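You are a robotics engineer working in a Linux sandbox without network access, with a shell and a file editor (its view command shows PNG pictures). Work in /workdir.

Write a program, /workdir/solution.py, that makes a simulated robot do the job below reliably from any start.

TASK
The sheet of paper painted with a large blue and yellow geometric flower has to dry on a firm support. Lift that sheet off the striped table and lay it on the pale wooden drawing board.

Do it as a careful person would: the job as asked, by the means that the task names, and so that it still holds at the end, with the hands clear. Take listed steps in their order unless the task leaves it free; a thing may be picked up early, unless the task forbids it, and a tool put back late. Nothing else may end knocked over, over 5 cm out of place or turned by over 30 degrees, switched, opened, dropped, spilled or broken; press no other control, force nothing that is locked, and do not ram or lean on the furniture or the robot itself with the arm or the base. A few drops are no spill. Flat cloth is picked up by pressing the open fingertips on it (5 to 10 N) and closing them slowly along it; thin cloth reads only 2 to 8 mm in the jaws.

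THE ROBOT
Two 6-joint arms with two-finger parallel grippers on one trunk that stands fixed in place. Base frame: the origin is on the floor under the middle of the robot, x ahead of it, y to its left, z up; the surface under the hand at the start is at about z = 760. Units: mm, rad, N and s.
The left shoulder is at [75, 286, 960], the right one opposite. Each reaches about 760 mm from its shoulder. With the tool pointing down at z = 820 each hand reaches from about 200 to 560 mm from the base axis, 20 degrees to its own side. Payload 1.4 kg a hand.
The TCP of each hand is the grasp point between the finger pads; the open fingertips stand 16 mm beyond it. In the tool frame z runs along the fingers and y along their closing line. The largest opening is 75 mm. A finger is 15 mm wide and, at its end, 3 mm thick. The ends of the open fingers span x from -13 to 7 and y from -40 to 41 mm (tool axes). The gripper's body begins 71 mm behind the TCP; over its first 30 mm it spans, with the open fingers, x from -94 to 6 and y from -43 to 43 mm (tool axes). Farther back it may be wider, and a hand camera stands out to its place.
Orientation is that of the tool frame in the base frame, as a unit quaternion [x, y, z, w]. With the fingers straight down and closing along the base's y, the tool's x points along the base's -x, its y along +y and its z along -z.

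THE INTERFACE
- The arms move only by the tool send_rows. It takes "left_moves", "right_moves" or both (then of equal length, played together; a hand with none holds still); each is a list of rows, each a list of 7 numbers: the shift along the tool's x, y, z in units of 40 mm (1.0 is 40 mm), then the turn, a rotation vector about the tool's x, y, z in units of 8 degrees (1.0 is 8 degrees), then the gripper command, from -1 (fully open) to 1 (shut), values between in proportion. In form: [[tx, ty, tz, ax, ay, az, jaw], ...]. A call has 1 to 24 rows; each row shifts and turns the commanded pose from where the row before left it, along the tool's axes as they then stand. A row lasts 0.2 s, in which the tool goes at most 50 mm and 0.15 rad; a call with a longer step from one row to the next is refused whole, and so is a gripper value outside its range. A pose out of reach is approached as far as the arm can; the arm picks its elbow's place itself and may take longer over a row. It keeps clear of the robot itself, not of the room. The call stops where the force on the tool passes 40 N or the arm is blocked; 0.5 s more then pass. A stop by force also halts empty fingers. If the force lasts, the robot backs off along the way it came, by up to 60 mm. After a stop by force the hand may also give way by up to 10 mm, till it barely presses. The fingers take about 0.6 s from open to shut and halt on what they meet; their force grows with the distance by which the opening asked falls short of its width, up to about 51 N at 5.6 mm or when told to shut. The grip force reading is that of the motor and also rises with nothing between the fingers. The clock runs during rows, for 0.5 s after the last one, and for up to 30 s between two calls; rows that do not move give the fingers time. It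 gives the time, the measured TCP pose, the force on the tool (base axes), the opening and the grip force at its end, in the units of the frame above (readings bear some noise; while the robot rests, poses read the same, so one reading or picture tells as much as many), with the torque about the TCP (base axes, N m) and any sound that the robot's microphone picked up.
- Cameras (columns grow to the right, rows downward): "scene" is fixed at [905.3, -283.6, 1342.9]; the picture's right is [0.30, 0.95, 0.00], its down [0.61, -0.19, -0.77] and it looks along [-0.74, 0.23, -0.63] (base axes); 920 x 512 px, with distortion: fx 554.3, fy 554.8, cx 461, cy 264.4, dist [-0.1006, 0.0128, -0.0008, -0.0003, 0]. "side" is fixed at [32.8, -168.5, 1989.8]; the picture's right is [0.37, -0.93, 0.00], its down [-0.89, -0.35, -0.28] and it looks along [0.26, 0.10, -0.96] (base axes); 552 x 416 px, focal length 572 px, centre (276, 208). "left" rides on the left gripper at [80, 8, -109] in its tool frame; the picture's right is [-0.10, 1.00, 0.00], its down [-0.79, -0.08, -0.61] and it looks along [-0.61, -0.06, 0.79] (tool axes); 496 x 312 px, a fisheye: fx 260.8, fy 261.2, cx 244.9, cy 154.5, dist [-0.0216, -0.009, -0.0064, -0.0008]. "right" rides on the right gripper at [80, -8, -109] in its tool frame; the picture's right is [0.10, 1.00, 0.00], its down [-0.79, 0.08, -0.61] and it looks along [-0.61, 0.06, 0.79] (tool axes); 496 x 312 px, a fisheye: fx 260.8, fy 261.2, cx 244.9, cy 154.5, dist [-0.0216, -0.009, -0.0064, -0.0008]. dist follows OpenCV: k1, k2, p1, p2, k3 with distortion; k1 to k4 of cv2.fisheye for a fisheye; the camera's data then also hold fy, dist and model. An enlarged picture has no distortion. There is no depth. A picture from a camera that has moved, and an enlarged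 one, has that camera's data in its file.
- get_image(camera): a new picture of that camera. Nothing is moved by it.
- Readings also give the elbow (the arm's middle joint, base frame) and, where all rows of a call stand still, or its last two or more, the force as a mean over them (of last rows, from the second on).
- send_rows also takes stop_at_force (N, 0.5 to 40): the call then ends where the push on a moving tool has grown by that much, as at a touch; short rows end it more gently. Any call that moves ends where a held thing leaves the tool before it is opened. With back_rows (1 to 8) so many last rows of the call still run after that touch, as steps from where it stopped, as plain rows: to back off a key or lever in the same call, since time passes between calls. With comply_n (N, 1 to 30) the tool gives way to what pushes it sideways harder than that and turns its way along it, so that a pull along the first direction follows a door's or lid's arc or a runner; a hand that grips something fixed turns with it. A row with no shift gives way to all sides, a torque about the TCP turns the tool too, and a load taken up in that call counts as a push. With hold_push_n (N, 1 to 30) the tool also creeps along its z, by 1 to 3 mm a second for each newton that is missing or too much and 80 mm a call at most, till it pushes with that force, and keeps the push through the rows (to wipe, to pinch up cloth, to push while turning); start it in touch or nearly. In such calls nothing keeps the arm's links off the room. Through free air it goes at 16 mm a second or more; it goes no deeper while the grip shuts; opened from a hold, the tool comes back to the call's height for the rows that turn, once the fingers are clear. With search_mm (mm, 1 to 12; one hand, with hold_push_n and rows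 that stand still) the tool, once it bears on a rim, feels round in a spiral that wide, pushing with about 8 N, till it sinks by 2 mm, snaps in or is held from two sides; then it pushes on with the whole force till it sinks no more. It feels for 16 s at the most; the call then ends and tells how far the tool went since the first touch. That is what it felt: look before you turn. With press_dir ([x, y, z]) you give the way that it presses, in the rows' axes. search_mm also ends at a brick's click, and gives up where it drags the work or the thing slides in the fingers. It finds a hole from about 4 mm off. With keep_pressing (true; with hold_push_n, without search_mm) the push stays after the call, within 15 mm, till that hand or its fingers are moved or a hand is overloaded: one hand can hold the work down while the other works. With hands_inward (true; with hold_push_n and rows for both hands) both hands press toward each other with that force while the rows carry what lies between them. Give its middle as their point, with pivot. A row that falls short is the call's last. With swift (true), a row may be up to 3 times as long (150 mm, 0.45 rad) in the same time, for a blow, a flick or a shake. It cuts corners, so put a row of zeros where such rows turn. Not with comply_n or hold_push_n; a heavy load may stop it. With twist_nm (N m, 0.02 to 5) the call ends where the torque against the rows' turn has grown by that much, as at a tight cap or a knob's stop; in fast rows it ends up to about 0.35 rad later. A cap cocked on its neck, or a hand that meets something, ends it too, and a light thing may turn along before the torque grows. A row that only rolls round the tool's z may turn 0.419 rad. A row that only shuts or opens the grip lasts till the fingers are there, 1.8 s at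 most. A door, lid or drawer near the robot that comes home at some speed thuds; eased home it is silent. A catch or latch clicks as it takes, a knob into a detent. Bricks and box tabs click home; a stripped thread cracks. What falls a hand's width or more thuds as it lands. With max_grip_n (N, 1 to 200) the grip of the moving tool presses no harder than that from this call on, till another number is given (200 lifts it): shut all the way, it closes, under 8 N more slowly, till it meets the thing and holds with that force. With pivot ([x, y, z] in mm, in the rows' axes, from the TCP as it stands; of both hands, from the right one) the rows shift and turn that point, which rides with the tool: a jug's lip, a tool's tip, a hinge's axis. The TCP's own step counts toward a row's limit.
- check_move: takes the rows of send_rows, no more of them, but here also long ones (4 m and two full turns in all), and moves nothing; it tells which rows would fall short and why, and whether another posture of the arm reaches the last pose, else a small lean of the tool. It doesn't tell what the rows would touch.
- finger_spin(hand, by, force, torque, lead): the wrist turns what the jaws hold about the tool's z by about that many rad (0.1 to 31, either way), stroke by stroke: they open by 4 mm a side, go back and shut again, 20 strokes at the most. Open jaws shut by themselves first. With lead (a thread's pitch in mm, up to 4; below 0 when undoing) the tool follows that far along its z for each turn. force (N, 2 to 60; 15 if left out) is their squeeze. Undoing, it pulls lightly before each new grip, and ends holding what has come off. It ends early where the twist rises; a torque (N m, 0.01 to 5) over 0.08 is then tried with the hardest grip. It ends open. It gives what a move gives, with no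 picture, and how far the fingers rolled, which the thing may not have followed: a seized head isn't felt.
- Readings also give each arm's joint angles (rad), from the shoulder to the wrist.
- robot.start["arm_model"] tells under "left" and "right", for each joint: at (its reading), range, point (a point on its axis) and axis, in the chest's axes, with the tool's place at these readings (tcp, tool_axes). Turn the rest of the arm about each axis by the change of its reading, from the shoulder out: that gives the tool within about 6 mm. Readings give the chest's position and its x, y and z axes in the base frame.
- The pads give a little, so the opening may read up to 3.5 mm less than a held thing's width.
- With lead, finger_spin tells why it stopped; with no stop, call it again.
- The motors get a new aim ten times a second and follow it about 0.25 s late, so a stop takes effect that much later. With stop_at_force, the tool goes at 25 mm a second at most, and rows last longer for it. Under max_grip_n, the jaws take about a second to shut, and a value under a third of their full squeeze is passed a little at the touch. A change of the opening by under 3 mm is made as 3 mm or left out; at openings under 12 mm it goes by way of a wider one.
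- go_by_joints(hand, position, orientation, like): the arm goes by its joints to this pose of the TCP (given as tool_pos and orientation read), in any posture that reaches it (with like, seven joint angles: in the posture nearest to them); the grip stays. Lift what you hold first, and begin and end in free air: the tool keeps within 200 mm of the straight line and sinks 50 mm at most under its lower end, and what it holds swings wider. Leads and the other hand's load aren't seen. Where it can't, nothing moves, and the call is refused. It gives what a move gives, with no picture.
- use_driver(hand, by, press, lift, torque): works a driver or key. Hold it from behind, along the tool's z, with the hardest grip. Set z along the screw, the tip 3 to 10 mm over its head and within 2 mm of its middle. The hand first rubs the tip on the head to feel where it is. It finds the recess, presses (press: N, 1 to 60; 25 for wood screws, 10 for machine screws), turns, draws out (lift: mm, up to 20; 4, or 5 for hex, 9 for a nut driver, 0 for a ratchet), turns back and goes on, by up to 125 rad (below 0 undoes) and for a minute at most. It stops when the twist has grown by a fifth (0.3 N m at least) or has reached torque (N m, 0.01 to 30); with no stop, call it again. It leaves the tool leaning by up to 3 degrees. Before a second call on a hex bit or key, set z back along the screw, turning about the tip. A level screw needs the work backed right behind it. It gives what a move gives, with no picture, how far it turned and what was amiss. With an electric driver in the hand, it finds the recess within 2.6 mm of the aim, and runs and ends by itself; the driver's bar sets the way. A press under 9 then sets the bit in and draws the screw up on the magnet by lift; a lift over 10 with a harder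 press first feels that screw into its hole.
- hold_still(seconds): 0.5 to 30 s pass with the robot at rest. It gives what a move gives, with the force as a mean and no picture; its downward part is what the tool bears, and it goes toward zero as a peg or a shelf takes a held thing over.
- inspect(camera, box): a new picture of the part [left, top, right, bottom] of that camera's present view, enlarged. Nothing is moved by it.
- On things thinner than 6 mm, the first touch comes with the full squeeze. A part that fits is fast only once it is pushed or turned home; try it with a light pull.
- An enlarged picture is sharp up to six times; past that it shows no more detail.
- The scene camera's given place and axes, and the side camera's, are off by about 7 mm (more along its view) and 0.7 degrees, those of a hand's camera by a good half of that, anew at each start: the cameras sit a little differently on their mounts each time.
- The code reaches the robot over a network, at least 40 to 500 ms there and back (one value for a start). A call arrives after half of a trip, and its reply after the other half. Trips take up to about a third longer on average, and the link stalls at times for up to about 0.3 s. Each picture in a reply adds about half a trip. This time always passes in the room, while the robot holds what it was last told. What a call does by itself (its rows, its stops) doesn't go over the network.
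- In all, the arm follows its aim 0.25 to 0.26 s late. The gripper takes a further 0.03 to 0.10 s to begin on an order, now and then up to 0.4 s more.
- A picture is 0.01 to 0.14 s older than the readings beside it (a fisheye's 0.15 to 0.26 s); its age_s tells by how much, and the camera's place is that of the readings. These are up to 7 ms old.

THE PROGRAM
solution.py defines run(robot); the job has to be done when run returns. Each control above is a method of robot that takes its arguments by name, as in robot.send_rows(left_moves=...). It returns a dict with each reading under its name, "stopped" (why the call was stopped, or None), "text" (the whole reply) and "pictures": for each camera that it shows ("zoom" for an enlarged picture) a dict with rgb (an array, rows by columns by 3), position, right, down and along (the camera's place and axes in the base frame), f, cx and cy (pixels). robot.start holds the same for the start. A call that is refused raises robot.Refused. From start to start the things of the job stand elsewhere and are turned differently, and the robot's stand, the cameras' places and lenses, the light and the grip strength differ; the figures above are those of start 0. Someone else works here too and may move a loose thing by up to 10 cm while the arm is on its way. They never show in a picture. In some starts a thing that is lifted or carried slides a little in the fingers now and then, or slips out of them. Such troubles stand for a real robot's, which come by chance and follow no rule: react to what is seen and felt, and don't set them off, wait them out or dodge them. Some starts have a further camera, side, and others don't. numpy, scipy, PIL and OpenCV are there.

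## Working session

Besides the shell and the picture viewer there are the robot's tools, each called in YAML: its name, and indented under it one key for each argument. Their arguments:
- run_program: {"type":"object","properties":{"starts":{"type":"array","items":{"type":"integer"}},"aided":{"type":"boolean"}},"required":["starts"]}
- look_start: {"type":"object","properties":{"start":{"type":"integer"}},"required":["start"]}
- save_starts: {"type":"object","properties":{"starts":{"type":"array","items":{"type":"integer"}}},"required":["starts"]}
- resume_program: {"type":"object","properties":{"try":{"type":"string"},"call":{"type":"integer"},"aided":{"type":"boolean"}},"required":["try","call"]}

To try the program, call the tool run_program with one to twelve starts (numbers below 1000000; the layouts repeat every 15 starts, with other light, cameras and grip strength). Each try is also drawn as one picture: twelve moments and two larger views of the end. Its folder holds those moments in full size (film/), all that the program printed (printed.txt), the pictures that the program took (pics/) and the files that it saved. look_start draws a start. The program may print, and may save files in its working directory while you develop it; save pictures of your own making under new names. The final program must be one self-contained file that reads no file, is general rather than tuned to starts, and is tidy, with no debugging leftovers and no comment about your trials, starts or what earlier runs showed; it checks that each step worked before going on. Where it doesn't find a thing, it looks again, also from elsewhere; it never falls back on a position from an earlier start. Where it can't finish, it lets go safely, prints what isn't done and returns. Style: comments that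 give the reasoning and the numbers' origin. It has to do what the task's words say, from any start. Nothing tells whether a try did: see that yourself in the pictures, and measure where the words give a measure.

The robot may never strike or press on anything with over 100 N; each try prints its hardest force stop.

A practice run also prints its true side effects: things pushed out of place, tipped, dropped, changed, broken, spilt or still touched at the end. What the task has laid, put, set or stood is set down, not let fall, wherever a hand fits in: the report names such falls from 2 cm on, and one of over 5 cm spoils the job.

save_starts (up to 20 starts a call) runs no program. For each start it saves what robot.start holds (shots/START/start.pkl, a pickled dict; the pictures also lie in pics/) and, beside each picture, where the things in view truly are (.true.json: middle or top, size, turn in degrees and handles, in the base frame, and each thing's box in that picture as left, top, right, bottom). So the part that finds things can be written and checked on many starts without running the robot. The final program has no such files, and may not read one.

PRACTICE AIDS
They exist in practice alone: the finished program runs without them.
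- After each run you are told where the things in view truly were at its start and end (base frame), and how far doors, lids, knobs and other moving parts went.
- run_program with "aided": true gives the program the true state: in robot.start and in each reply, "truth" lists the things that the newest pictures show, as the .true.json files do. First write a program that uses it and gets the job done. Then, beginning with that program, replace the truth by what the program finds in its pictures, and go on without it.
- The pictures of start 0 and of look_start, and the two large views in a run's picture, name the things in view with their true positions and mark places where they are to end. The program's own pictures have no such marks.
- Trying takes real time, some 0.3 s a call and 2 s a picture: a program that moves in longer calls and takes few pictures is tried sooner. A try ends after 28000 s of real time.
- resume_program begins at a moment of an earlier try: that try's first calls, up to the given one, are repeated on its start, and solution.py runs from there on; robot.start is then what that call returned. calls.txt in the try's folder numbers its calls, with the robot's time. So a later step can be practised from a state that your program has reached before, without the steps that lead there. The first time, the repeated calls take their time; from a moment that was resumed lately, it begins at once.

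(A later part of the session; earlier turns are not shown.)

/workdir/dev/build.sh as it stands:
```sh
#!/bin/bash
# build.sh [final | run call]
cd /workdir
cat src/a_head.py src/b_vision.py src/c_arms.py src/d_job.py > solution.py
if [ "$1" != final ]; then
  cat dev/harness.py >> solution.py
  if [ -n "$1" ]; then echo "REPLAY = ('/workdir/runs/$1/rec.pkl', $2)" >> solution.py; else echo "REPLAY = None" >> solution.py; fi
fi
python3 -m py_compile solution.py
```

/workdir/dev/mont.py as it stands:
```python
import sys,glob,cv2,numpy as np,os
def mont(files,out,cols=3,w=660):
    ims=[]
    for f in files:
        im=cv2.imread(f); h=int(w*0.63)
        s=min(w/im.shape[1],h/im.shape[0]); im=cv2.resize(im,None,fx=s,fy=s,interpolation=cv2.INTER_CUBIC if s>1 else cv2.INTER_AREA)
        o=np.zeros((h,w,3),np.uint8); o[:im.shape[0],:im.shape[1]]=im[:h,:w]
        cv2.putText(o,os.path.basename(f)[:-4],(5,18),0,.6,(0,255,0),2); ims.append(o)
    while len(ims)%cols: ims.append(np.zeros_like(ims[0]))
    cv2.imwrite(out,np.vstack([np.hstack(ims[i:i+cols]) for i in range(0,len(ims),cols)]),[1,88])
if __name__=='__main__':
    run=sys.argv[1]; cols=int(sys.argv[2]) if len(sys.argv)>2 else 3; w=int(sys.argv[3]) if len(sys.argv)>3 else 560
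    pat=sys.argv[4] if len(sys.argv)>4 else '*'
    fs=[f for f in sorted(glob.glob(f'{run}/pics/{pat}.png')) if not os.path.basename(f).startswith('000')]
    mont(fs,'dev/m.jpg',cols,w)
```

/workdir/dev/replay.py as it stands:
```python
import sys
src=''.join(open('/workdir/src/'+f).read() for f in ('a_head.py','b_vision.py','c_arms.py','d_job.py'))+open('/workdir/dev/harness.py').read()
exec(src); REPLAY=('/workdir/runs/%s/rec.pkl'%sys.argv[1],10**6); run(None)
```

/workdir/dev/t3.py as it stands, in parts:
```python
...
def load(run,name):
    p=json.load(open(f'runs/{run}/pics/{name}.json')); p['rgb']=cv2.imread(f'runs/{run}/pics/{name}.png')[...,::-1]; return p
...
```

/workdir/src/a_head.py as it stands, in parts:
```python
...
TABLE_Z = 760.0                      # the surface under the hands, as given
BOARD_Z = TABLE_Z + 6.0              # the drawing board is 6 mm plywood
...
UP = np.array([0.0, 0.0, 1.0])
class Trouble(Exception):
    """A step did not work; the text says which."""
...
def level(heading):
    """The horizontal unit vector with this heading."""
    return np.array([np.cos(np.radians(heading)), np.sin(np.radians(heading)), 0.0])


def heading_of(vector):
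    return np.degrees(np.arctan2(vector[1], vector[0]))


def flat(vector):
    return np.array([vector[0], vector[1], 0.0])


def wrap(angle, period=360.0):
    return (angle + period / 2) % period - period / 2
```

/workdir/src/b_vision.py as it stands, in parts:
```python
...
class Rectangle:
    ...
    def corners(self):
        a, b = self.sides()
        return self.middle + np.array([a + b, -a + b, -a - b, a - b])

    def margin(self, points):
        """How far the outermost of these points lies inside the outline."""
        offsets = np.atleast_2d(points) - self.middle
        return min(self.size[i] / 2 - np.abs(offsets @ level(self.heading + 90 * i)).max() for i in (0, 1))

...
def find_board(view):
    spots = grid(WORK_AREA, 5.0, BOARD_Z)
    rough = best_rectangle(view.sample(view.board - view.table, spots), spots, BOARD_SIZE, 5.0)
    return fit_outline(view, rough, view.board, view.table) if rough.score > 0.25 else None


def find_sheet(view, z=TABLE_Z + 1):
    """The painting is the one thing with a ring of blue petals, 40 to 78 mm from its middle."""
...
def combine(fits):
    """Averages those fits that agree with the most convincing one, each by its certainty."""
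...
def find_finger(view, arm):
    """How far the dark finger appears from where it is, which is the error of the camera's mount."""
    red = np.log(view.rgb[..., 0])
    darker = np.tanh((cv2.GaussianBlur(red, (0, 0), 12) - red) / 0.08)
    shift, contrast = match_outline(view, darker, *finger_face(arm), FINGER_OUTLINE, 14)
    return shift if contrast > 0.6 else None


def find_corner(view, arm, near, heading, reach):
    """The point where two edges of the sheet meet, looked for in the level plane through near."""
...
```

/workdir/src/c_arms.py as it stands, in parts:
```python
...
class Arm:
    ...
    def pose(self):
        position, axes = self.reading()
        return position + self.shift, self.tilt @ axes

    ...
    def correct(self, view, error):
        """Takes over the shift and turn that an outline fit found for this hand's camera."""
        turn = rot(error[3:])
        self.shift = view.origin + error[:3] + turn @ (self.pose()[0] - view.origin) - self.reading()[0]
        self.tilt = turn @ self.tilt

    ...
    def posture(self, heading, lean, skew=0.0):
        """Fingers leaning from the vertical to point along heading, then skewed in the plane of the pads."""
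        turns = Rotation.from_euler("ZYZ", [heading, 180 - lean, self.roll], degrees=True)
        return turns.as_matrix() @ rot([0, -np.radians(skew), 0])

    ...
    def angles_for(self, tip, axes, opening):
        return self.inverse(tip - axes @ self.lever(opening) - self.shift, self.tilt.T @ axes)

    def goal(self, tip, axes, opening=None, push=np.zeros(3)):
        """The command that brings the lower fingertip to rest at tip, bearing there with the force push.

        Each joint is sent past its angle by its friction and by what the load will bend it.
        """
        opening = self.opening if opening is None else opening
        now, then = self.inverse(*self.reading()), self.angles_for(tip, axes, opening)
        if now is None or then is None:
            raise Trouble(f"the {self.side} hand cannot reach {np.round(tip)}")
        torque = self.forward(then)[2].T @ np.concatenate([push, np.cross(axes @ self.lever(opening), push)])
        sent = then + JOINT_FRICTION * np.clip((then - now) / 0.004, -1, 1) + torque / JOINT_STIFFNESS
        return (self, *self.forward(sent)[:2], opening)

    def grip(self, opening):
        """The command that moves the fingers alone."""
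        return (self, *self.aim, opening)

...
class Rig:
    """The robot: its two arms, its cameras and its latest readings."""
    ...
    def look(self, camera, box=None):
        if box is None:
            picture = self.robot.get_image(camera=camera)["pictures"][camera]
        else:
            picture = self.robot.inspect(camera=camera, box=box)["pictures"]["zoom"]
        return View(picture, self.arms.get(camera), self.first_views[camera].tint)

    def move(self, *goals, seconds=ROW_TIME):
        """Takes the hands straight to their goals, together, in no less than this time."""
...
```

```bash
cd /workdir; head -62 runs/017_start7/printed.txt | cut -c1-200; python3 dev/mont.py runs/017_start7 5 390 '0[2-9]*'
```

```text
[1] 3.4  R [ 468.1 -154.9  833.3] F[-3.1 -0.9  1.5] w 50.2/0 L [471.9  18.9 908.2] F[ 0.8 -0.1  2.6] w 16.0/0 
[2] 0.0 inspect right TRUE [543 -70 761] [464  12 762] [ 475 -156  763] [ 620 -150  762] [614  15 762] top 763 open 0.0
finger [-2.7 -2.8  0.4]
[3] 0.0 get_image scene TRUE [543 -70 761] [464  12 762] [ 475 -156  763] [ 620 -150  762] [614  15 762] top 763 open 0.0
[4] 0.0 get_image right TRUE [543 -70 761] [464  12 762] [ 475 -156  763] [ 620 -150  762] [614  15 762] top 763 open 0.0
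[5] 0.0 get_image left TRUE [543 -70 761] [464  12 762] [ 475 -156  763] [ 620 -150  762] [614  15 762] top 763 open 0.0
[6] 0.0 get_image side TRUE [543 -70 761] [464  12 762] [ 475 -156  763] [ 620 -150  762] [614  15 762] top 763 open 0.0
scene [547.5 -80.4 761. ] 2.302245150338698 0.9756316 [-0.   0.  -2.1] [-0.4 -0.  -0. ]
right [535.6 -68.  761. ] 3.342536044552055 0.99804926 [0.1 0.  3.6] [-1.7  2.9 -0. ]
left [531.5 -62.6 761. ] 1.7974199686575516 0.7256625 [ 0.  -0.   0.5] [3.7 1.5 0. ]
side [525.2 -76.2 761. ] 2.4632038815847745 0.8824031 [ 0.  -0.  -4.5] [ 0.3  0.7 -0. ]
[7] 8.9  L [555.7 -57.5 805.8] F[-6.2  4.2  2.1] w 16.0/0 
[8] 11.2  L [553.9 -53.9 782.8] F[-3.6  1.4  6.5] w 15.7/0 
[9] 12.7  L [551.8 -57.3 783.6] F[4.8 0.2 2.8] w 15.7/0 
[10] 14.6  R [ 476.5 -145.6  792.2] F[-5.3 -0.7  2.7] w 50.2/0 
[11] 0.0 inspect right TRUE [546 -74 761] [468   9 762] [ 477 -160  763] [ 622 -155  762] [618  10 762] top 763 open 0.0
corner [12.  -8.2] height 7.799047644721895
[12] 17.0  R [ 477.9 -148.2  788.4] F[-4.9 -1.3  8.7] w 50.6/0 
[13] 0.0 inspect right TRUE [546 -74 761] [468   9 762] [ 477 -160  763] [ 622 -155  762] [618  11 762] top 763 open 0.0
corner [10.8 -4.5] height 4.496590507745623
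[14] 19.5  R [ 488.9 -145.2  798.5] F[ 2.8  0.2 -1. ] w 50.2/0 
[15] 0.0 inspect right TRUE [546 -74 761] [468   9 762] [ 477 -160  763] [ 622 -155  762] [618  10 762] top 763 open 0.0
corner [2.3 2. ] height 14.009155111739346
[16] 21.9  R [ 487.6 -146.4  790.1] F[-5.2 -1.5  5.6] w 50.2/0 
[17] 0.0 inspect right TRUE [546 -74 761] [468   9 762] [ 477 -160  763] [ 622 -155  762] [618  10 762] top 763 open 0.0
corner [1.9 3.2] height 5.323066275097631
[18] 24.4  R [ 483.5 -146.6  798. ] F[ 0.8 -1.3 -3.4] w 50.2/0 
[19] 0.0 inspect right TRUE [546 -74 761] [468   9 762] [ 477 -160  763] [ 622 -155  762] [618  10 762] top 763 open 0.0
corner [ 7.1 -0.3] height 13.749819537360622
[20] 26.7  R [ 485.8 -145.8  789.9] F[ 1.4 -0.7  6.8] w 50.2/0 
[21] 0.0 inspect right TRUE [546 -74 761] [468   9 762] [ 477 -160  763] [ 622 -155  762] [618  10 762] top 763 open 0.0
corner [3.7 2.5] height 5.212895792507652
[22] 28.8  L [550.6 -61.1 783.1] F[-3.3  4.2  4.2] w 15.7/0 
[23] 0.0 inspect right TRUE [545 -77 761] [467   6 762] [ 476 -163  763] [ 620 -158  762] [617   7 762] top 763 open 0.0
corner [0.9 1.5] height 5.312895792507675
[24] 31.0  L [550.6 -61.2 783.4] F[ 0.8 -0.2  5.1] w 15.7/0 
[25] 0.0 inspect right TRUE [545 -77 761] [467   6 762] [ 476 -163  763] [ 620 -159  762] [617   7 762] top 763 open 0.0
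corner [0.9 1.5] height 5.312895792507675
[26] 33.0  L [550.2 -61.9 783.4] F[-3.   3.7  5.4] w 15.7/0 
[27] 0.0 inspect right TRUE [545 -77 761] [467   6 762] [ 476 -163  763] [ 620 -159  762] [618   6 762] top 763 open 0.0
corner [0.7 1.5] height 5.312895792507675
[28] 35.1  L [551.1 -62.6 783.3] F[0.1 2.9 4.8] w 15.7/0 
[29] 0.0 inspect right TRUE [545 -78 761] [469   6 762] [ 476 -163  763] [ 620 -160  762] [619   5 762] top 763 open 0.0
corner [0.4 1.6] height 5.312895792507675
[30] 37.9  R [ 480.3 -151.   796.7] F[ 0.2 -0.1  3. ] w 50.2/0 L [550.2 -64.1 783.7] F[5.  0.8 3.9] w 15.7/0 
[31] 0.0 inspect right TRUE [545 -80 761] [469   5 762] [ 475 -164  764] [ 619 -162  762] [619   3 762] top 764 open 0.0
corner [0.2 0.5] height 8.56873844643917
[32] 40.5  R [ 473.3 -155.1  801.3] F[ 0.9 -1.1  4. ] w 50.2/0 L [546.9 -67.8 783.5] F[-3.3  3.3  5.1] w 15.7/0 
[33] 0.0 inspect right TRUE [541 -84 761] [465   1 762] [ 471 -168  769] [ 616 -166  762] [615  -1 762] top 769 open 0.0
corner [-0.9 -5.2] height 10.667653789074734
[34] 43.2  R [ 465.3 -159.8  803. ] F[-6.4 -5.7 14.5] w 49.9/0 L [546.9 -68.1 783.4] F[ 2.9 -1.1  4.1] w 15.7/0 
[35] 0.0 inspect right TRUE [541 -84 761] [465   0 762] [ 470 -169  768] [ 615 -167  762] [615  -2 762] top 768 open 0.0
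corner [-0.9 -5.3] height 11.125902558822872
[36] 45.4  L [544.1 -71.1 783.6] F[5.6 0.  2.8] w 15.7/0 
[37] 0.0 inspect right TRUE [538 -87 761] [462  -3 762] [ 468 -172  770] [ 613 -170  761] [612  -4 762] top 770 open 0.0
[38] 47.5  L [541.7 -73.9 783.3] F[ 4.1 -0.4  4.1] w 15.7/0 
[39] 0.0 inspect right TRUE [536 -90 762] [460  -6 762] [ 467 -174  772] [ 611 -172  761] [610  -7 762] top 772 open 0.0
[40] 50.4  R [ 473.2 -151.8  799.7] F[-1.  -1.1  0.3] w 14.4/0 
[41] 0.0 get_image right TRUE [536 -90 765] [458  -8 763] [ 471 -173  793] [ 612 -172  762] [608  -7 762] top 793 open 0.0
[42] 52.8  R [ 473.4 -151.3  799.9] F[-0.7 -0.4 -0.5] w 1.6/56 
[43] 0.0 get_image right TRUE [536 -91 765] [458  -8 763] [ 474 -170  800] [ 611 -172  761] [608  -7 762] top 800 open 0.0
[44] 55.1  L [543.2 -70.4 805.4] F[ 5.8 -4.2 -3.7] w 16.0/0 
```

View /workdir/dev/m.jpg

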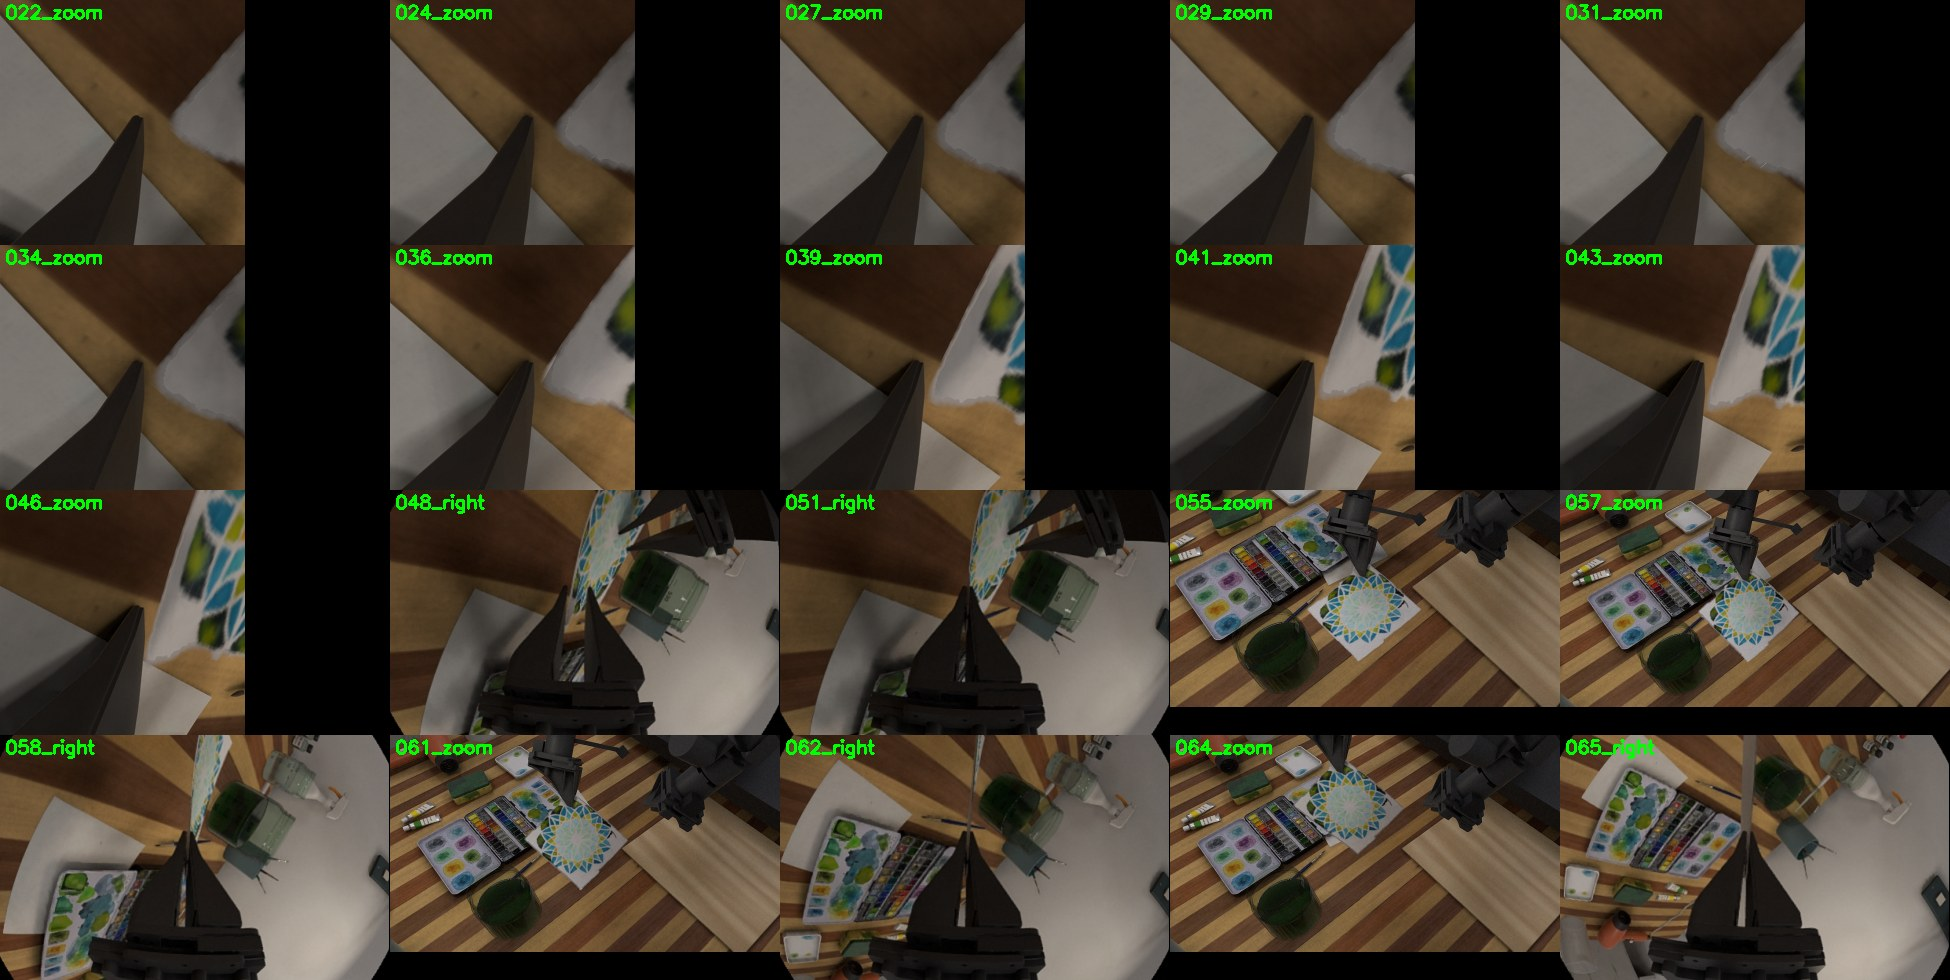

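```bash
cd /workdir; ls runs/017_start7/film; python3 - <<'EOF'
import cv2,glob,numpy as np
fs=sorted(glob.glob('/workdir/runs/017_start7/film/*'))
print([cv2.imread(f).shape for f in fs][:2])
ims=[cv2.resize(cv2.imread(f)[130:480,120:520],None,fx=1.6,fy=1.6,interpolation=cv2.INTER_CUBIC) for f in fs[5:8]]
ims2=[cv2.resize(cv2.imread('/workdir/runs/017_start7/pics/%s.png'%n),(640,640)) for n in ('036_zoom','039_zoom','041_zoom')]
cv2.imwrite('/workdir/dev/m.jpg',np.clip(np.vstack([np.hstack(ims),np.hstack(ims2)])*1.5,0,255))
EOF
```

```text
00_0s.png
01_4s.png
02_11s.png
03_17s.png
04_22s.png
05_29s.png
06_41s.png
07_46s.png
08_51s.png
09_57s.png
10_63s.png
11_68s.png
[(400, 640, 3), (400, 640, 3)][ WARN:0@0.409] global loadsave.cpp:1063 imwrite_ Unsupported depth image for selected encoder is fallbacked to CV_8U.
```

View /workdir/dev/m.jpg

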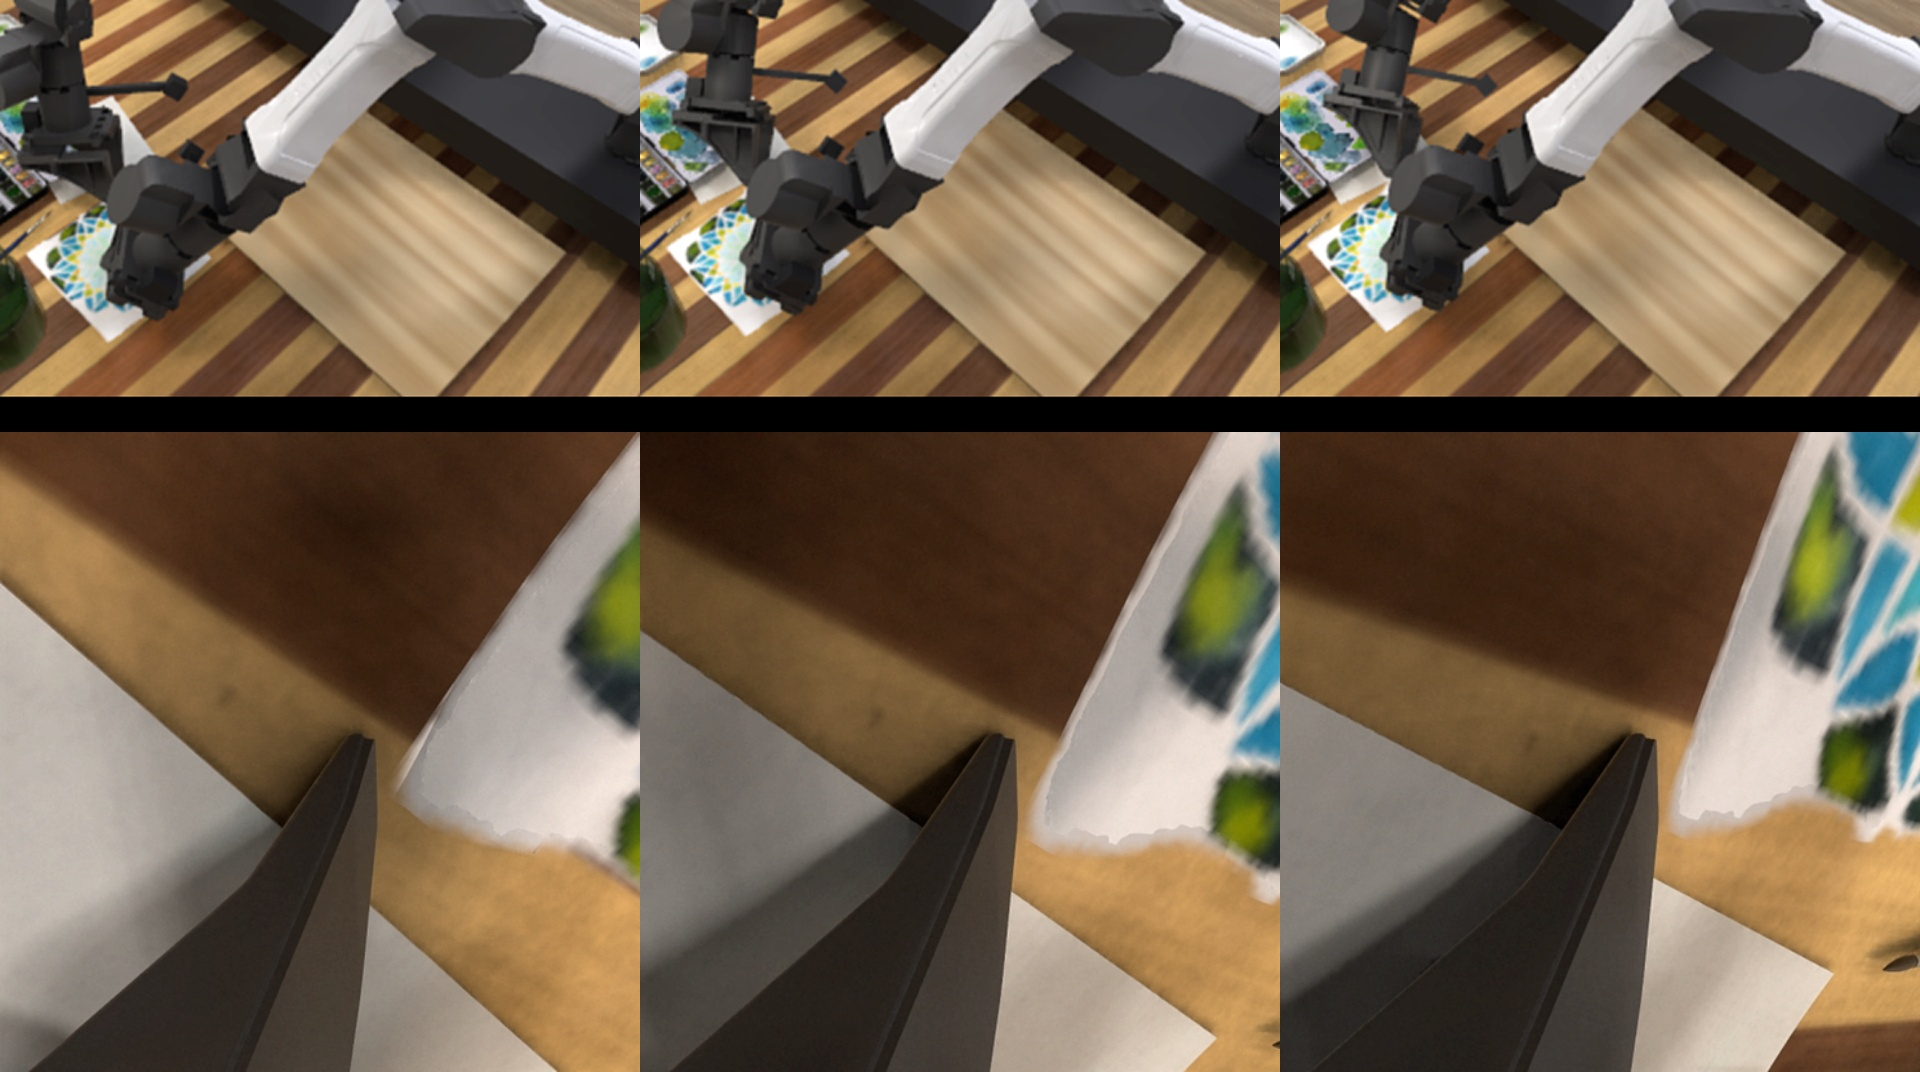

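```bash
cd /workdir; cat > dev/k3.py <<'EOF'
exec(''.join(open('src/'+f).read() for f in ('a_head.py','b_vision.py','c_arms.py')))
import pickle
np.set_printoptions(suppress=True,precision=2,linewidth=200)
L=pickle.load(open('runs/017_start7/rec.pkl','rb'))
class R: start=L[0][2]
rig=Rig(R); A=rig.arms['right']; B=rig.arms['left']; rig.state=L[50][2]
boards=[(267,-72,88),(282,79,-104),(272,78,99),(369,77,-106),(375,212,90),(419,163,1),(338,184,4),(306,122,88),(285,182,86),(339,161,99),(338,162,-1),(363,99,-67),(353,104,70),(291,32,96),(337,221,84),(420,310,0),(500,240,0)]
for b in boards:
    out=''
    for h in range(20,170,10):
        m=9
        for back,up in ((77,150),(77,25),(125,20)):
            tip=np.array([b[0],b[1],766.])-level(h)*back+UP*up
            q=A.angles_for(tip,A.posture(h,54,15),0)
            m=min(m,-1 if q is None else np.minimum(q-A.limits[:,0],A.limits[:,1]-q).min())
        w=tip-A.posture(h,54,15)@[44,0,190]
        out+='    --   ' if m<0 else ' %3d:%.1f%s'%(h,m,'*' if w[0]<180 else ' ')
    print('%-18s sq %3d'%(b,(b[2]+45)%90),out)
EOF
python3 dev/k3.py
```

```text
(267, -72, 88)     sq  43     --       --       --       --       --       --     80:0.1   90:0.3  100:0.5  110:0.6  120:0.5  130:0.3  140:0.1     --       --   
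(282, 79, -104)    sq  31     --       --       --     50:0.1*  60:0.0*  70:0.0*  80:0.2   90:0.3  100:0.6  110:0.6  120:0.6  130:0.6  140:0.3     --       --   
(272, 78, 99)      sq  54     --       --       --     50:0.1*    --     70:0.0*  80:0.1   90:0.3  100:0.5  110:0.6  120:0.6  130:0.6  140:0.4     --       --   
(369, 77, -106)    sq  29     --       --     40:0.2*  50:0.2   60:0.2   70:0.3   80:0.5   90:0.7  100:0.7  110:0.6  120:0.6  130:0.3     --       --       --   
(375, 212, 90)     sq  45     --       --     40:0.1*  50:0.3   60:0.5   70:0.7   80:0.8   90:1.0  100:0.9  110:0.7  120:0.6     --       --       --       --   
(419, 163, 1)      sq  46     --       --     40:0.2   50:0.4   60:0.6   70:0.7   80:0.8   90:0.9  100:0.8  110:0.7  120:0.5     --       --       --       --   
(338, 184, 4)      sq  49     --       --       --     50:0.2*  60:0.5   70:0.5   80:0.6   90:0.8  100:0.9  110:0.7  120:0.6  130:0.6     --       --       --   
(306, 122, 88)     sq  43     --       --       --     50:0.2*  60:0.2*  70:0.2   80:0.3   90:0.5  100:0.7  110:0.7  120:0.6  130:0.6  140:0.2     --       --   
(285, 182, 86)     sq  41     --       --       --     50:0.1*  60:0.4*  70:0.4   80:0.4   90:0.6  100:0.8  110:0.8  120:0.7  130:0.6  140:0.4     --       --   
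(339, 161, 99)     sq  54     --       --       --     50:0.3*  60:0.4   70:0.4   80:0.5   90:0.7  100:0.8  110:0.7  120:0.6  130:0.6     --       --       --   
(338, 162, -1)     sq  44     --       --       --     50:0.3*  60:0.4   70:0.4   80:0.5   90:0.7  100:0.8  110:0.7  120:0.6  130:0.6     --       --       --   
(363, 99, -67)     sq  68     --       --     40:0.1*  50:0.3*  60:0.3   70:0.3   80:0.5   90:0.7  100:0.7  110:0.6  120:0.6  130:0.4     --       --       --   
(353, 104, 70)     sq  25     --       --     40:0.1*  50:0.3*  60:0.2   70:0.3   80:0.5   90:0.7  100:0.7  110:0.6  120:0.6  130:0.4     --       --       --   
(291, 32, 96)      sq  51     --       --       --       --       --       --     80:0.1   90:0.3  100:0.6  110:0.6  120:0.6  130:0.5  140:0.2     --       --   
(337, 221, 84)     sq  39     --       --       --     50:0.2*  60:0.4   70:0.6   80:0.7   90:0.9  100:0.9  110:0.8  120:0.7  130:0.4     --       --       --   
(420, 310, 0)      sq  45     --       --     40:0.1   50:0.3   60:0.5   70:0.6   80:0.8   90:0.9  100:0.8     --       --       --       --       --       --   
(500, 240, 0)      sq  45     --     30:0.0   40:0.3   50:0.5   60:0.6   70:0.8   80:0.9   90:0.9  100:0.4     --       --       --       --       --       --   
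```

```bash
cd /workdir; cat > dev/k4.py <<'EOF'
exec(''.join(open('src/'+f).read() for f in ('a_head.py','b_vision.py','c_arms.py')))
import pickle
L=pickle.load(open('runs/017_start7/rec.pkl','rb'))
class R: start=L[0][2]
rig=Rig(R); A=rig.arms['right']; B=rig.arms['left']; rig.state=L[1][2]
def mg(arm,poses):
    m=9
    for tip,ax,w in poses:
        q=arm.angles_for(tip,ax,w)
        m=min(m,-1 if q is None else np.minimum(q-arm.limits[:,0],arm.limits[:,1]-q).min())
    return ' -- ' if m<0 else '%.2f'%m
for h in (48,75):
  print('heading',h,'cells: A upright / A ramp / B45 / B58')
  for y in (80,-20,-70,-120,-170,-220):
    out='y %4d '%y
    for x in (380,440,500,543,593,643,690,740):
        d=level(h); c=np.array([x,y,760.])-d*110
        out+='| %d %s %s %s %s '%(x,mg(A,[(c-d*10+UP*50,A.posture(h,20),50),(c,A.posture(h,20),50)]),mg(A,[(c,A.posture(h,52,15),50),(c+UP*150+d*20,A.posture(h,52,15),0)]),*[mg(B,[(c+d*135,B.posture(h-90,l),16),(c+d*135+level(h+90)*110+UP*130,B.posture(h-90,l),16)]) for l in (45,58)])
    print(out)
EOF
python3 dev/k4.py
```

```text
heading 48 cells: A upright / A ramp / B45 / B58
y   80 | 380 0.57 0.38 0.38 0.18 | 440 0.66 0.54 0.58 0.38 | 500 0.74 0.61 0.82 0.61 | 543 0.79 0.65 0.89 0.79 | 593 0.68 0.69 0.90 0.83 | 643  --  0.72 0.85 0.84 | 690  --  0.75  --  0.68 | 740  --  0.77  --   --  
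y  -20 | 380 0.70 0.10 0.45 0.22 | 440 0.88 0.31 0.64 0.42 | 500 0.94 0.54 0.70 0.64 | 543 0.95 0.71 0.73 0.68 | 593 0.80 0.83 0.76 0.70 | 643 0.56 0.85 0.69 0.72 | 690  --  0.86  --  0.44 | 740  --  0.87  --   --  
y  -70 | 380 0.62 0.01 0.51 0.31 | 440 0.87 0.24 0.57 0.50 | 500 1.04 0.48 0.63 0.60 | 543 0.95 0.67 0.66 0.63 | 593 0.81 0.89 0.69 0.65 | 643 0.60 0.92  --  0.67 | 690  --  0.93  --   --  | 740  --  0.94  --   --  
y -120 | 380 0.57  --  0.42 0.43 | 440 0.84 0.22 0.51 0.50 | 500 1.02 0.47 0.57 0.55 | 543 0.94 0.65 0.60 0.58 | 593 0.80 0.88 0.63 0.60 | 643 0.60 1.00  --  0.58 | 690  --  1.00  --   --  | 740  --  0.99  --   --  
y -170 | 380 0.58 0.03 0.35 0.37 | 440 0.84 0.26 0.44 0.45 | 500 0.99 0.50 0.51 0.51 | 543 0.90 0.68 0.55 0.53 | 593 0.77 0.90  --  0.56 | 643 0.57 1.05  --   --  | 690  --  1.06  --   --  | 740  --  0.98  --   --  
y -220 | 380 0.62 0.15 0.29 0.33 | 440 0.88 0.34 0.38 0.40 | 500 0.93 0.57 0.45 0.46 | 543 0.85 0.74 0.41 0.50 | 593 0.72 0.94  --   --  | 643 0.51 0.97  --   --  | 690  --  0.98  --   --  | 740  --  0.96  --   --  
heading 75 cells: A upright / A ramp / B45 / B58
y   80 | 380 1.00 0.54 0.19 0.02 | 440 0.86 0.78 0.33 0.13 | 500 0.66 1.05 0.41 0.30 | 543 0.42 1.04 0.45 0.45 | 593  --  1.01 0.48 0.48 | 643  --  0.90 0.50 0.50 | 690  --   --  0.52 0.51 | 740  --   --   --  0.52 
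y  -20 | 380 1.00 0.42  --   --  | 440 0.88 0.67 0.06 0.12 | 500 0.72 0.89 0.18 0.23 | 543 0.55 0.88 0.24 0.28 | 593  --  0.87 0.30 0.33 | 643  --  0.86 0.34 0.37 | 690  --  0.33 0.37 0.40 | 740  --   --   --  0.38 
y  -70 | 380 0.95 0.43  --   --  | 440 0.86 0.68  --  0.03 | 500 0.71 0.80 0.09 0.15 | 543 0.55 0.80 0.16 0.21 | 593  --  0.80 0.22 0.27 | 643  --  0.80 0.27 0.31 | 690  --   --   --  0.34 | 740  --   --   --   --  
y -120 | 380 0.93 0.49  --   --  | 440 0.82 0.71  --   --  | 500 0.67 0.73 0.01 0.09 | 543 0.52 0.73 0.08 0.15 | 593  --  0.74 0.15 0.21 | 643  --  0.75 0.20 0.26 | 690  --   --   --  0.29 | 740  --   --   --   --  
y -170 | 380 0.86 0.61  --   --  | 440 0.77 0.65  --   --  | 500 0.62 0.67  --  0.03 | 543 0.47 0.68 0.02 0.09 | 593  --  0.69 0.08 0.16 | 643  --  0.70  --  0.21 | 690  --   --   --   --  | 740  --   --   --   --  
y -220 | 380 0.79 0.60  --   --  | 440 0.70 0.62  --   --  | 500 0.55 0.63  --   --  | 543 0.39 0.64  --  0.05 | 593  --  0.65  --  0.11 | 643  --  0.50  --   --  | 690  --   --   --   --  | 740  --   --   --   --  
```

```bash
cd /workdir; python3 - <<'EOF'
s=open('src/c_arms.py').read()
s=s.replace('''    def goal(self, tip, axes, opening=None''','''    def reaches(self, *places):
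        """Whether the fingertip gets to all these (tip, axes) with 0.15 rad to spare in each joint."""
        for tip, axes in places:
            angles = self.angles_for(tip, axes, self.opening)
            if angles is None or np.abs(angles[:, None] - self.limits).min() < 0.15:
                return False
        return True

    def goal(self, tip, axes, opening=None''')
s=s.replace('''    def grip(self, opening):''','''    def width(self):
        return self.rig.state[self.side + "_grip_width"]

    def grip(self, opening):''')
open('src/c_arms.py','w').write(s)
EOF
cat > src/d_job.py <<'EOF'


# ---------------------------------------------------------------- the job

OPEN, NARROW = 50.0, 16.0
UPRIGHT, RAMP, SKEW = 20.0, 52.0, 15.0
CORNER_HEIGHT = 2.5
HOLD_DISTANCE, HOLD_FORCE, DRAG_FORCE = 135.0, 4.0, 1.2
GRIP_HEIGHT, GRIP_TO_MIDDLE, CARRY_HEIGHT = 24.0, 72.0, 150.0
CLOSE_UP = [135, 80, 245, 170]


class Press:
    """A fingertip set down on the sheet, which holds it there or drags it along."""

    def __init__(self, rig, arm, spot, axes):
        rig.move(arm.goal(spot + UP * 25, axes, NARROW))
        rig.move(arm.goal(spot, axes, push=-UP * HOLD_FORCE), seconds=1.4)
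        self.arm, self.tip, self.axes = arm, arm.tip(), arm.pose()[1]

    def drag(self, shift):
        self.tip = self.tip + shift
        return self.arm.goal(self.tip, self.axes, push=shift / np.linalg.norm(shift) * DRAG_FORCE - UP * HOLD_FORCE)

    def release(self, drift=0.0):
        return self.arm.goal(self.tip + drift + UP * 25, self.axes)


class Job:
    def __init__(self, robot):
        self.rig = Rig(robot)
        self.taker, self.helper = self.rig.arms["right"], self.rig.arms["left"]
        self.board = None
        self.heading = 50.0

    # ---- looking

    def look_round(self, *cameras):
        return {camera: self.rig.look(camera) for camera in self.rig.first_views if not cameras or camera in cameras}

    def sheet_fits(self, views):
        fits = {camera: find_sheet(view) for camera, view in views.items()}
        for camera, fit in fits.items():
            if fit and self.board and self.board.margin(fit.middle) > 0:
                fits[camera] = find_sheet(views[camera], BOARD_Z + 1)
        fits = {camera: fit for camera, fit in fits.items() if fit}
        print("sheet", {camera: (fit.middle[:2], round(fit.heading), round(float(fit.score), 2)) for camera, fit in fits.items()})
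        return fits

    def board_fits(self, views):
        fits = {camera: find_board(view) for camera, view in views.items()}
        fits = {camera: fit for camera, fit in fits.items() if fit}
        print("board", {camera: (fit.middle[:2], round(fit.heading), round(float(fit.score), 2)) for camera, fit in fits.items()})
        if fits:
            self.board = combine(list(fits.values()))
        return fits

    def lookout(self, arm, turn=0):
        tip, heading = ([300, -260, 1000], 120 + turn) if arm is self.taker else ([330, 400, 1030], -150 + turn)
        return arm.goal(np.array(tip, float), arm.posture(heading, 0))

    def take_stock(self, views):
        for turn in (0, -20, 20, None):
            boards, sheets = self.board_fits(views), self.sheet_fits(views)
            if boards and sheets:
                both = [camera for camera in sheets if camera in boards] or None
                self.board = combine([boards[camera] for camera in both or boards])
                return combine([sheets[camera] for camera in both or sheets])
            if turn is not None:
                self.rig.move(self.lookout(self.taker, turn), self.lookout(self.helper, turn))
                views = self.look_round()
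        return None

    # ---- picking up

    def corner_of(self, sheet, heading):
        """The corner whose way inward is nearest to this heading, and that way."""
        quarter = round(wrap(heading - sheet.heading - 225) / 90)
        return flat(sheet.corners()[quarter % 4]) + UP * TABLE_Z, wrap(sheet.heading + 225 + 90 * quarter)

    def plan_scoop(self, sheet):
        taker, helper = self.taker, self.helper
        for wish in (self.heading, 50):
            corner, heading = self.corner_of(sheet, wish)
            spot = corner + level(heading) * HOLD_DISTANCE
            if taker.reaches((corner + UP * 50, taker.posture(heading, UPRIGHT)),
                             (corner, taker.posture(heading, RAMP, SKEW))):
                for lean in (45, 51, 57):
                    axes = helper.posture(heading - 90, lean)
                    if helper.reaches((spot + UP * 25, axes), (spot + level(heading) * 12, axes)):
                        return corner, heading, axes
        return None

    def approach(self, sheet):
        rig, taker, helper = self.rig, self.taker, self.helper
        for height in (50, 50, 70, 90):
            plan = self.plan_scoop(sheet)
            if plan is None:
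                raise Trouble("the painting lies where no corner can be taken")
            corner, heading, axes = plan
            standby = corner + level(heading) * HOLD_DISTANCE + level(heading + 90) * 110 + UP * 130
            rig.move(taker.goal(corner - level(heading) * 10 + UP * height, taker.posture(heading, UPRIGHT), OPEN),
                     helper.goal(standby, axes, NARROW))
            finger = find_finger(rig.look("right", CLOSE_UP), taker)
            print("finger", finger)
            if finger is not None:
                taker.camera_at -= finger @ taker.pose()[1]
            views = self.look_round()
            fits = self.sheet_fits(views)
            before, sheet = sheet, combine(list(fits.values())) if fits else sheet
            if finger is not None and "right" in fits and np.linalg.norm(sheet.middle - before.middle) < 25:
                taker.correct(views["right"], fits["right"].error)
                corner, heading = self.corner_of(sheet, heading)
                return self.corner_of(fits["right"], heading), corner + level(heading) * HOLD_DISTANCE, axes
        raise Trouble("the right hand gets no clear view of the painting")

    def corner_offset(self, plane, height=0.0):
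        taker = self.taker
        view, tip = self.rig.look("right", CLOSE_UP), taker.tip()
        near = tip + plane[0] * 8 + UP * (CORNER_HEIGHT - height)
        corner = find_corner(view, taker, near, heading_of(plane[0]), 18)
        print("corner", None if corner is None else plane @ (corner - tip) - [2.7, -1], "height %.1f" % (tip[2] - TABLE_Z))
        return None if corner is None else plane @ (corner - tip) - [2.7, -1]

    def set_fingertip(self, corner, plane):
        rig, taker = self.rig, self.taker
        axes = taker.posture(heading_of(plane[0]), UPRIGHT)
        rig.move(taker.goal(corner - plane[0] * 12 + UP * 18, axes), seconds=0.8)
        offset = self.corner_offset(plane, taker.tip()[2] - TABLE_Z)
        for _ in range(4):
            if offset is None:
                raise Trouble("the corner is not where it was")
            spot = flat(taker.tip() + (offset - [8, 0]) @ plane) + UP * TABLE_Z
            rig.move(taker.goal(spot + UP * 11, axes), seconds=0.6)
            for depth in (6, 12, 18):
                rig.move(taker.goal(spot - UP * depth, axes), seconds=0.8)
                if taker.tip()[2] > TABLE_Z - depth + 4.5:
                    break
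            else:
                raise Trouble("the fingertip does not meet the table")
            taker.shift[2] += TABLE_Z - taker.tip()[2]
            offset = self.corner_offset(plane)
            if offset is not None and 2 < offset[0] < 14 and abs(offset[1]) < 1.5 + 0.4 * offset[0]:
                return offset
        raise Trouble("the fingertip does not come to rest before the corner")

    def feed_to_pad(self, press, plane, offset):
        for _ in range(10):
            gap, side = offset
            self.rig.move(press.drag(-np.array([min(max(gap / 2, 2), 4), 0.6 * side]) @ plane), seconds=0.6)
            offset = self.corner_offset(plane)
            if offset is None:
                break
            if offset[0] < 1.4 or (offset[0] < 2.8 and gap - offset[0] < 0.3):
                if abs(offset[1]) < 4.5:
                    return offset
                break
        raise Trouble("the corner does not meet the pad")

    def scoop(self, press, plane, offset):
        rig, taker = self.rig, self.taker
        tip, ahead, heading = taker.tip(), plane[0], heading_of(plane[0])
        rig.move(press.drag(-ahead * 2.5), seconds=0.4)
        for part in (0.5, 1):
            axes = taker.posture(heading, UPRIGHT + (RAMP - UPRIGHT) * part, SKEW * part)
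            rig.move(taker.goal(tip, axes, push=-UP * 2.5), press.drag(-ahead * 1.5), seconds=1.6)
            self.corner_offset(plane)
        taker.shift[2] += TABLE_Z - taker.tip()[2]
        rig.move(press.drag(-ahead * 5), seconds=0.6)
        now = self.corner_offset(plane)
        if now is not None and now[1] > offset[1] - 3.5:
            raise Trouble("the corner does not ride up the pad")
        rig.move(press.drag(-ahead * 6), seconds=0.6)
        rig.move(taker.goal(taker.tip() + ahead * 20 + UP * GRIP_HEIGHT, axes, 14), seconds=1.4)
        rig.move(taker.grip(0), seconds=0.8)
        self.check_grip()

    def holding(self):
        return self.taker.opening == 0 and self.taker.width() > 0.6

    def check_grip(self):
        if not self.holding():
            raise Trouble("the painting is not in the jaws")

    def pick_up(self, sheet):
        rig, taker = self.rig, self.taker
        (corner, self.heading), spot, axes = self.approach(sheet)
        plane = np.array([level(self.heading), level(self.heading + 90)])
        press = Press(rig, self.helper, spot, axes)
        rig.move(press.drag(-plane[0] * 3), seconds=0.6)
        offset = self.feed_to_pad(press, plane, self.set_fingertip(corner, plane))
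        self.scoop(press, plane, offset)
        rig.move(press.release(plane[0] * 5), seconds=0.8)
        rig.move(taker.goal(flat(taker.tip()) + UP * (TABLE_Z + CARRY_HEIGHT), taker.posture(self.heading, RAMP, SKEW)),
                 self.lookout(self.helper))
        self.check_grip()

    # ---- laying down

    def lay_heading(self):
        taker, middle = self.taker, self.board.middle
        def cost(heading):
            return abs(wrap(heading - self.board.heading - 45, 90)) + abs(heading - 100) ** 2 / 50
        for heading in sorted(range(20, 135, 5), key=cost):
            axes, tip = taker.posture(heading, RAMP, SKEW), middle - level(heading) * GRIP_TO_MIDDLE
            if taker.reaches((tip + UP * CARRY_HEIGHT, axes), (tip, axes), (tip - level(heading) * 55, axes)):
                return heading
        raise Trouble("the board is out of reach")

    def carry(self):
        self.board_fits(self.look_round("scene", "side", "left"))
        for _ in range(4):
            middle, heading = self.board.middle, self.lay_heading()
            tip = flat(middle - level(heading) * GRIP_TO_MIDDLE) + UP * (TABLE_Z + CARRY_HEIGHT)
            self.heading = heading
            self.rig.move(self.taker.goal(tip, self.taker.posture(heading, RAMP, SKEW)), seconds=2.4)
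            self.check_grip()
            self.board_fits(self.look_round("scene", "side", "left"))
            if np.linalg.norm(self.board.middle - middle) < 25:
                return middle - level(heading) * GRIP_TO_MIDDLE
        raise Trouble("the board does not stay in place")

    def set_down(self, spot):
        rig, taker = self.rig, self.taker
        axes, back = taker.posture(self.heading, RAMP, SKEW), -level(self.heading)
        rig.move(taker.goal(spot + UP * (GRIP_HEIGHT + 4), axes), seconds=2.4)
        rig.move(taker.goal(spot + back * 10 + UP * 15, axes, 30), seconds=1.0)
        rig.move(taker.goal(spot + back * 55 + UP * 15, axes), seconds=1.6)
        rig.move(taker.goal(spot + back * 70 + UP * 90, axes))

    # ---- sliding

    def slide(self, spot, shift):
        rig, taker = self.rig, self.taker
        for lean, heading in [(lean, heading) for lean in (30, 50) for heading in (90, 60, 120, 30)]:
            axes = taker.posture(heading, lean)
            if taker.reaches((spot + UP * 100, axes), (spot, axes), (spot + shift, axes)):
                break
        else:
            raise Trouble("the painting is out of reach")
        rig.move(taker.goal(spot + UP * 100, axes, NARROW))
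        press = Press(rig, taker, spot, axes)
        steps = int(np.linalg.norm(shift) // 30) + 1
        for _ in range(steps):
            rig.move(press.drag(shift / steps), seconds=1.2)
        rig.move(press.release(), seconds=0.8)

    # ---- the whole

    def let_go(self):
        rig = self.rig
        if self.holding():
            self.set_down(flat(self.taker.tip()) + UP * BOARD_Z)
        for arm in (self.helper, self.taker):
            if arm.tip()[2] < TABLE_Z + 60:
                axes = arm.pose()[1]
                back = -flat(axes[:, 2]) * (50 if arm is self.taker else 0)
                rig.move(arm.goal(arm.tip() + back + UP * 25, axes, max(arm.opening, NARROW)), seconds=1.2)
                rig.move(arm.goal(arm.tip() + UP * 70, axes))

    def improve(self, sheet):
        board = self.board
        if board.margin(sheet.middle) > -30:
            toward = flat(board.middle - sheet.middle)
            inset = max(0, 25 - board.margin(sheet.middle))
            self.slide(flat(sheet.middle + toward / np.linalg.norm(toward) * inset) + UP * BOARD_Z, toward)
        elif self.plan_scoop(sheet) is None:
            toward = flat([560, -50, 0] - sheet.middle)
            self.slide(flat(sheet.middle) + UP * TABLE_Z, toward * min(1, 70 / np.linalg.norm(toward)))
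        else:
            self.pick_up(sheet)
            self.set_down(self.carry())

    def do(self):
        views = self.rig.first_views
        for tries_left in range(8, -1, -1):
            sheet = self.take_stock(views)
            if sheet is None:
                return "the painting or the board is not to be seen"
            print("stock", sheet.middle, self.board.middle, self.board.margin(sheet.corners()))
            if self.board.margin(sheet.corners()) > 10 and np.linalg.norm(sheet.middle - self.board.middle) < 35:
                return None
            if tries_left == 0:
                return "the painting does not lie well on the board"
            try:
                self.improve(sheet)
            except Trouble as trouble:
                print("Starting over:", trouble)
            self.let_go()
            self.rig.move(self.lookout(self.taker), self.lookout(self.helper))
            views = self.look_round()


def run(robot):
    left_undone = Job(robot).do()
    print("Not done: " + left_undone if left_undone else "The painting lies on the drawing board.")
EOF
dev/build.sh; python3 dev/replay.py 017_start7 2>&1 | head -20
```

```text
board {'scene': (array([308. , 115.7]), 88, 0.96), 'right': (array([297.5, 121.6]), 89, 0.84), 'left': (array([300.3, 121.7]), 91, 0.79), 'side': (array([298.9, 111.5]), 88, 0.91)}
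sheet {'scene': (array([547.9, -80.7]), 2, 0.99), 'right': (array([534.2, -64.3]), 4, 0.89), 'side': (array([519.3, -74.9]), 2, 0.81)}
stock [532.5 -75.5 761. ] [304.2 116.9 766. ] -179.1620336509601
[1] 3.4  R [ 468.1 -154.9  833.3] F[-3.1 -0.9  1.5] w 50.2/0 L [471.9  18.9 908.2] F[ 0.8 -0.1  2.6] w 16.0/0 
[2] 0.0 inspect right TRUE [543 -70 761] [464  12 762] [ 475 -156  763] [ 620 -150  762] [614  15 762] top 763 open 0.0
finger [-2.7 -2.8  0.4]
[3] 0.0 get_image scene TRUE [543 -70 761] [464  12 762] [ 475 -156  763] [ 620 -150  762] [614  15 762] top 763 open 0.0
[4] 0.0 get_image right TRUE [543 -70 761] [464  12 762] [ 475 -156  763] [ 620 -150  762] [614  15 762] top 763 open 0.0
[5] 0.0 get_image left TRUE [543 -70 761] [464  12 762] [ 475 -156  763] [ 620 -150  762] [614  15 762] top 763 open 0.0
[6] 0.0 get_image side TRUE [543 -70 761] [464  12 762] [ 475 -156  763] [ 620 -150  762] [614  15 762] top 763 open 0.0
sheet {'scene': (array([547.5, -80.4]), 2, 0.98), 'right': (array([535.6, -68. ]), 3, 1.0), 'left': (array([531.5, -62.6]), 2, 0.73), 'side': (array([525.2, -76.2]), 2, 0.88)}
   (replayed call differs)
[7] 8.9  L [555.7 -57.5 805.8] F[-6.2  4.2  2.1] w 16.0/0 
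   (replayed call differs)
[8] 11.2  L [553.9 -53.9 782.8] F[-3.6  1.4  6.5] w 15.7/0 
   (replayed call differs)
[9] 12.7  L [551.8 -57.3 783.6] F[4.8 0.2 2.8] w 15.7/0 
   (replayed call differs)
[10] 14.6  R [ 476.5 -145.6  792.2] F[-5.3 -0.7  2.7] w 50.2/0 
[11] 0.0 inspect right TRUE [546 -74 761] [468   9 762] [ 477 -160  763] [ 622 -155  762] [618  10 762] top 763 open 0.0
```

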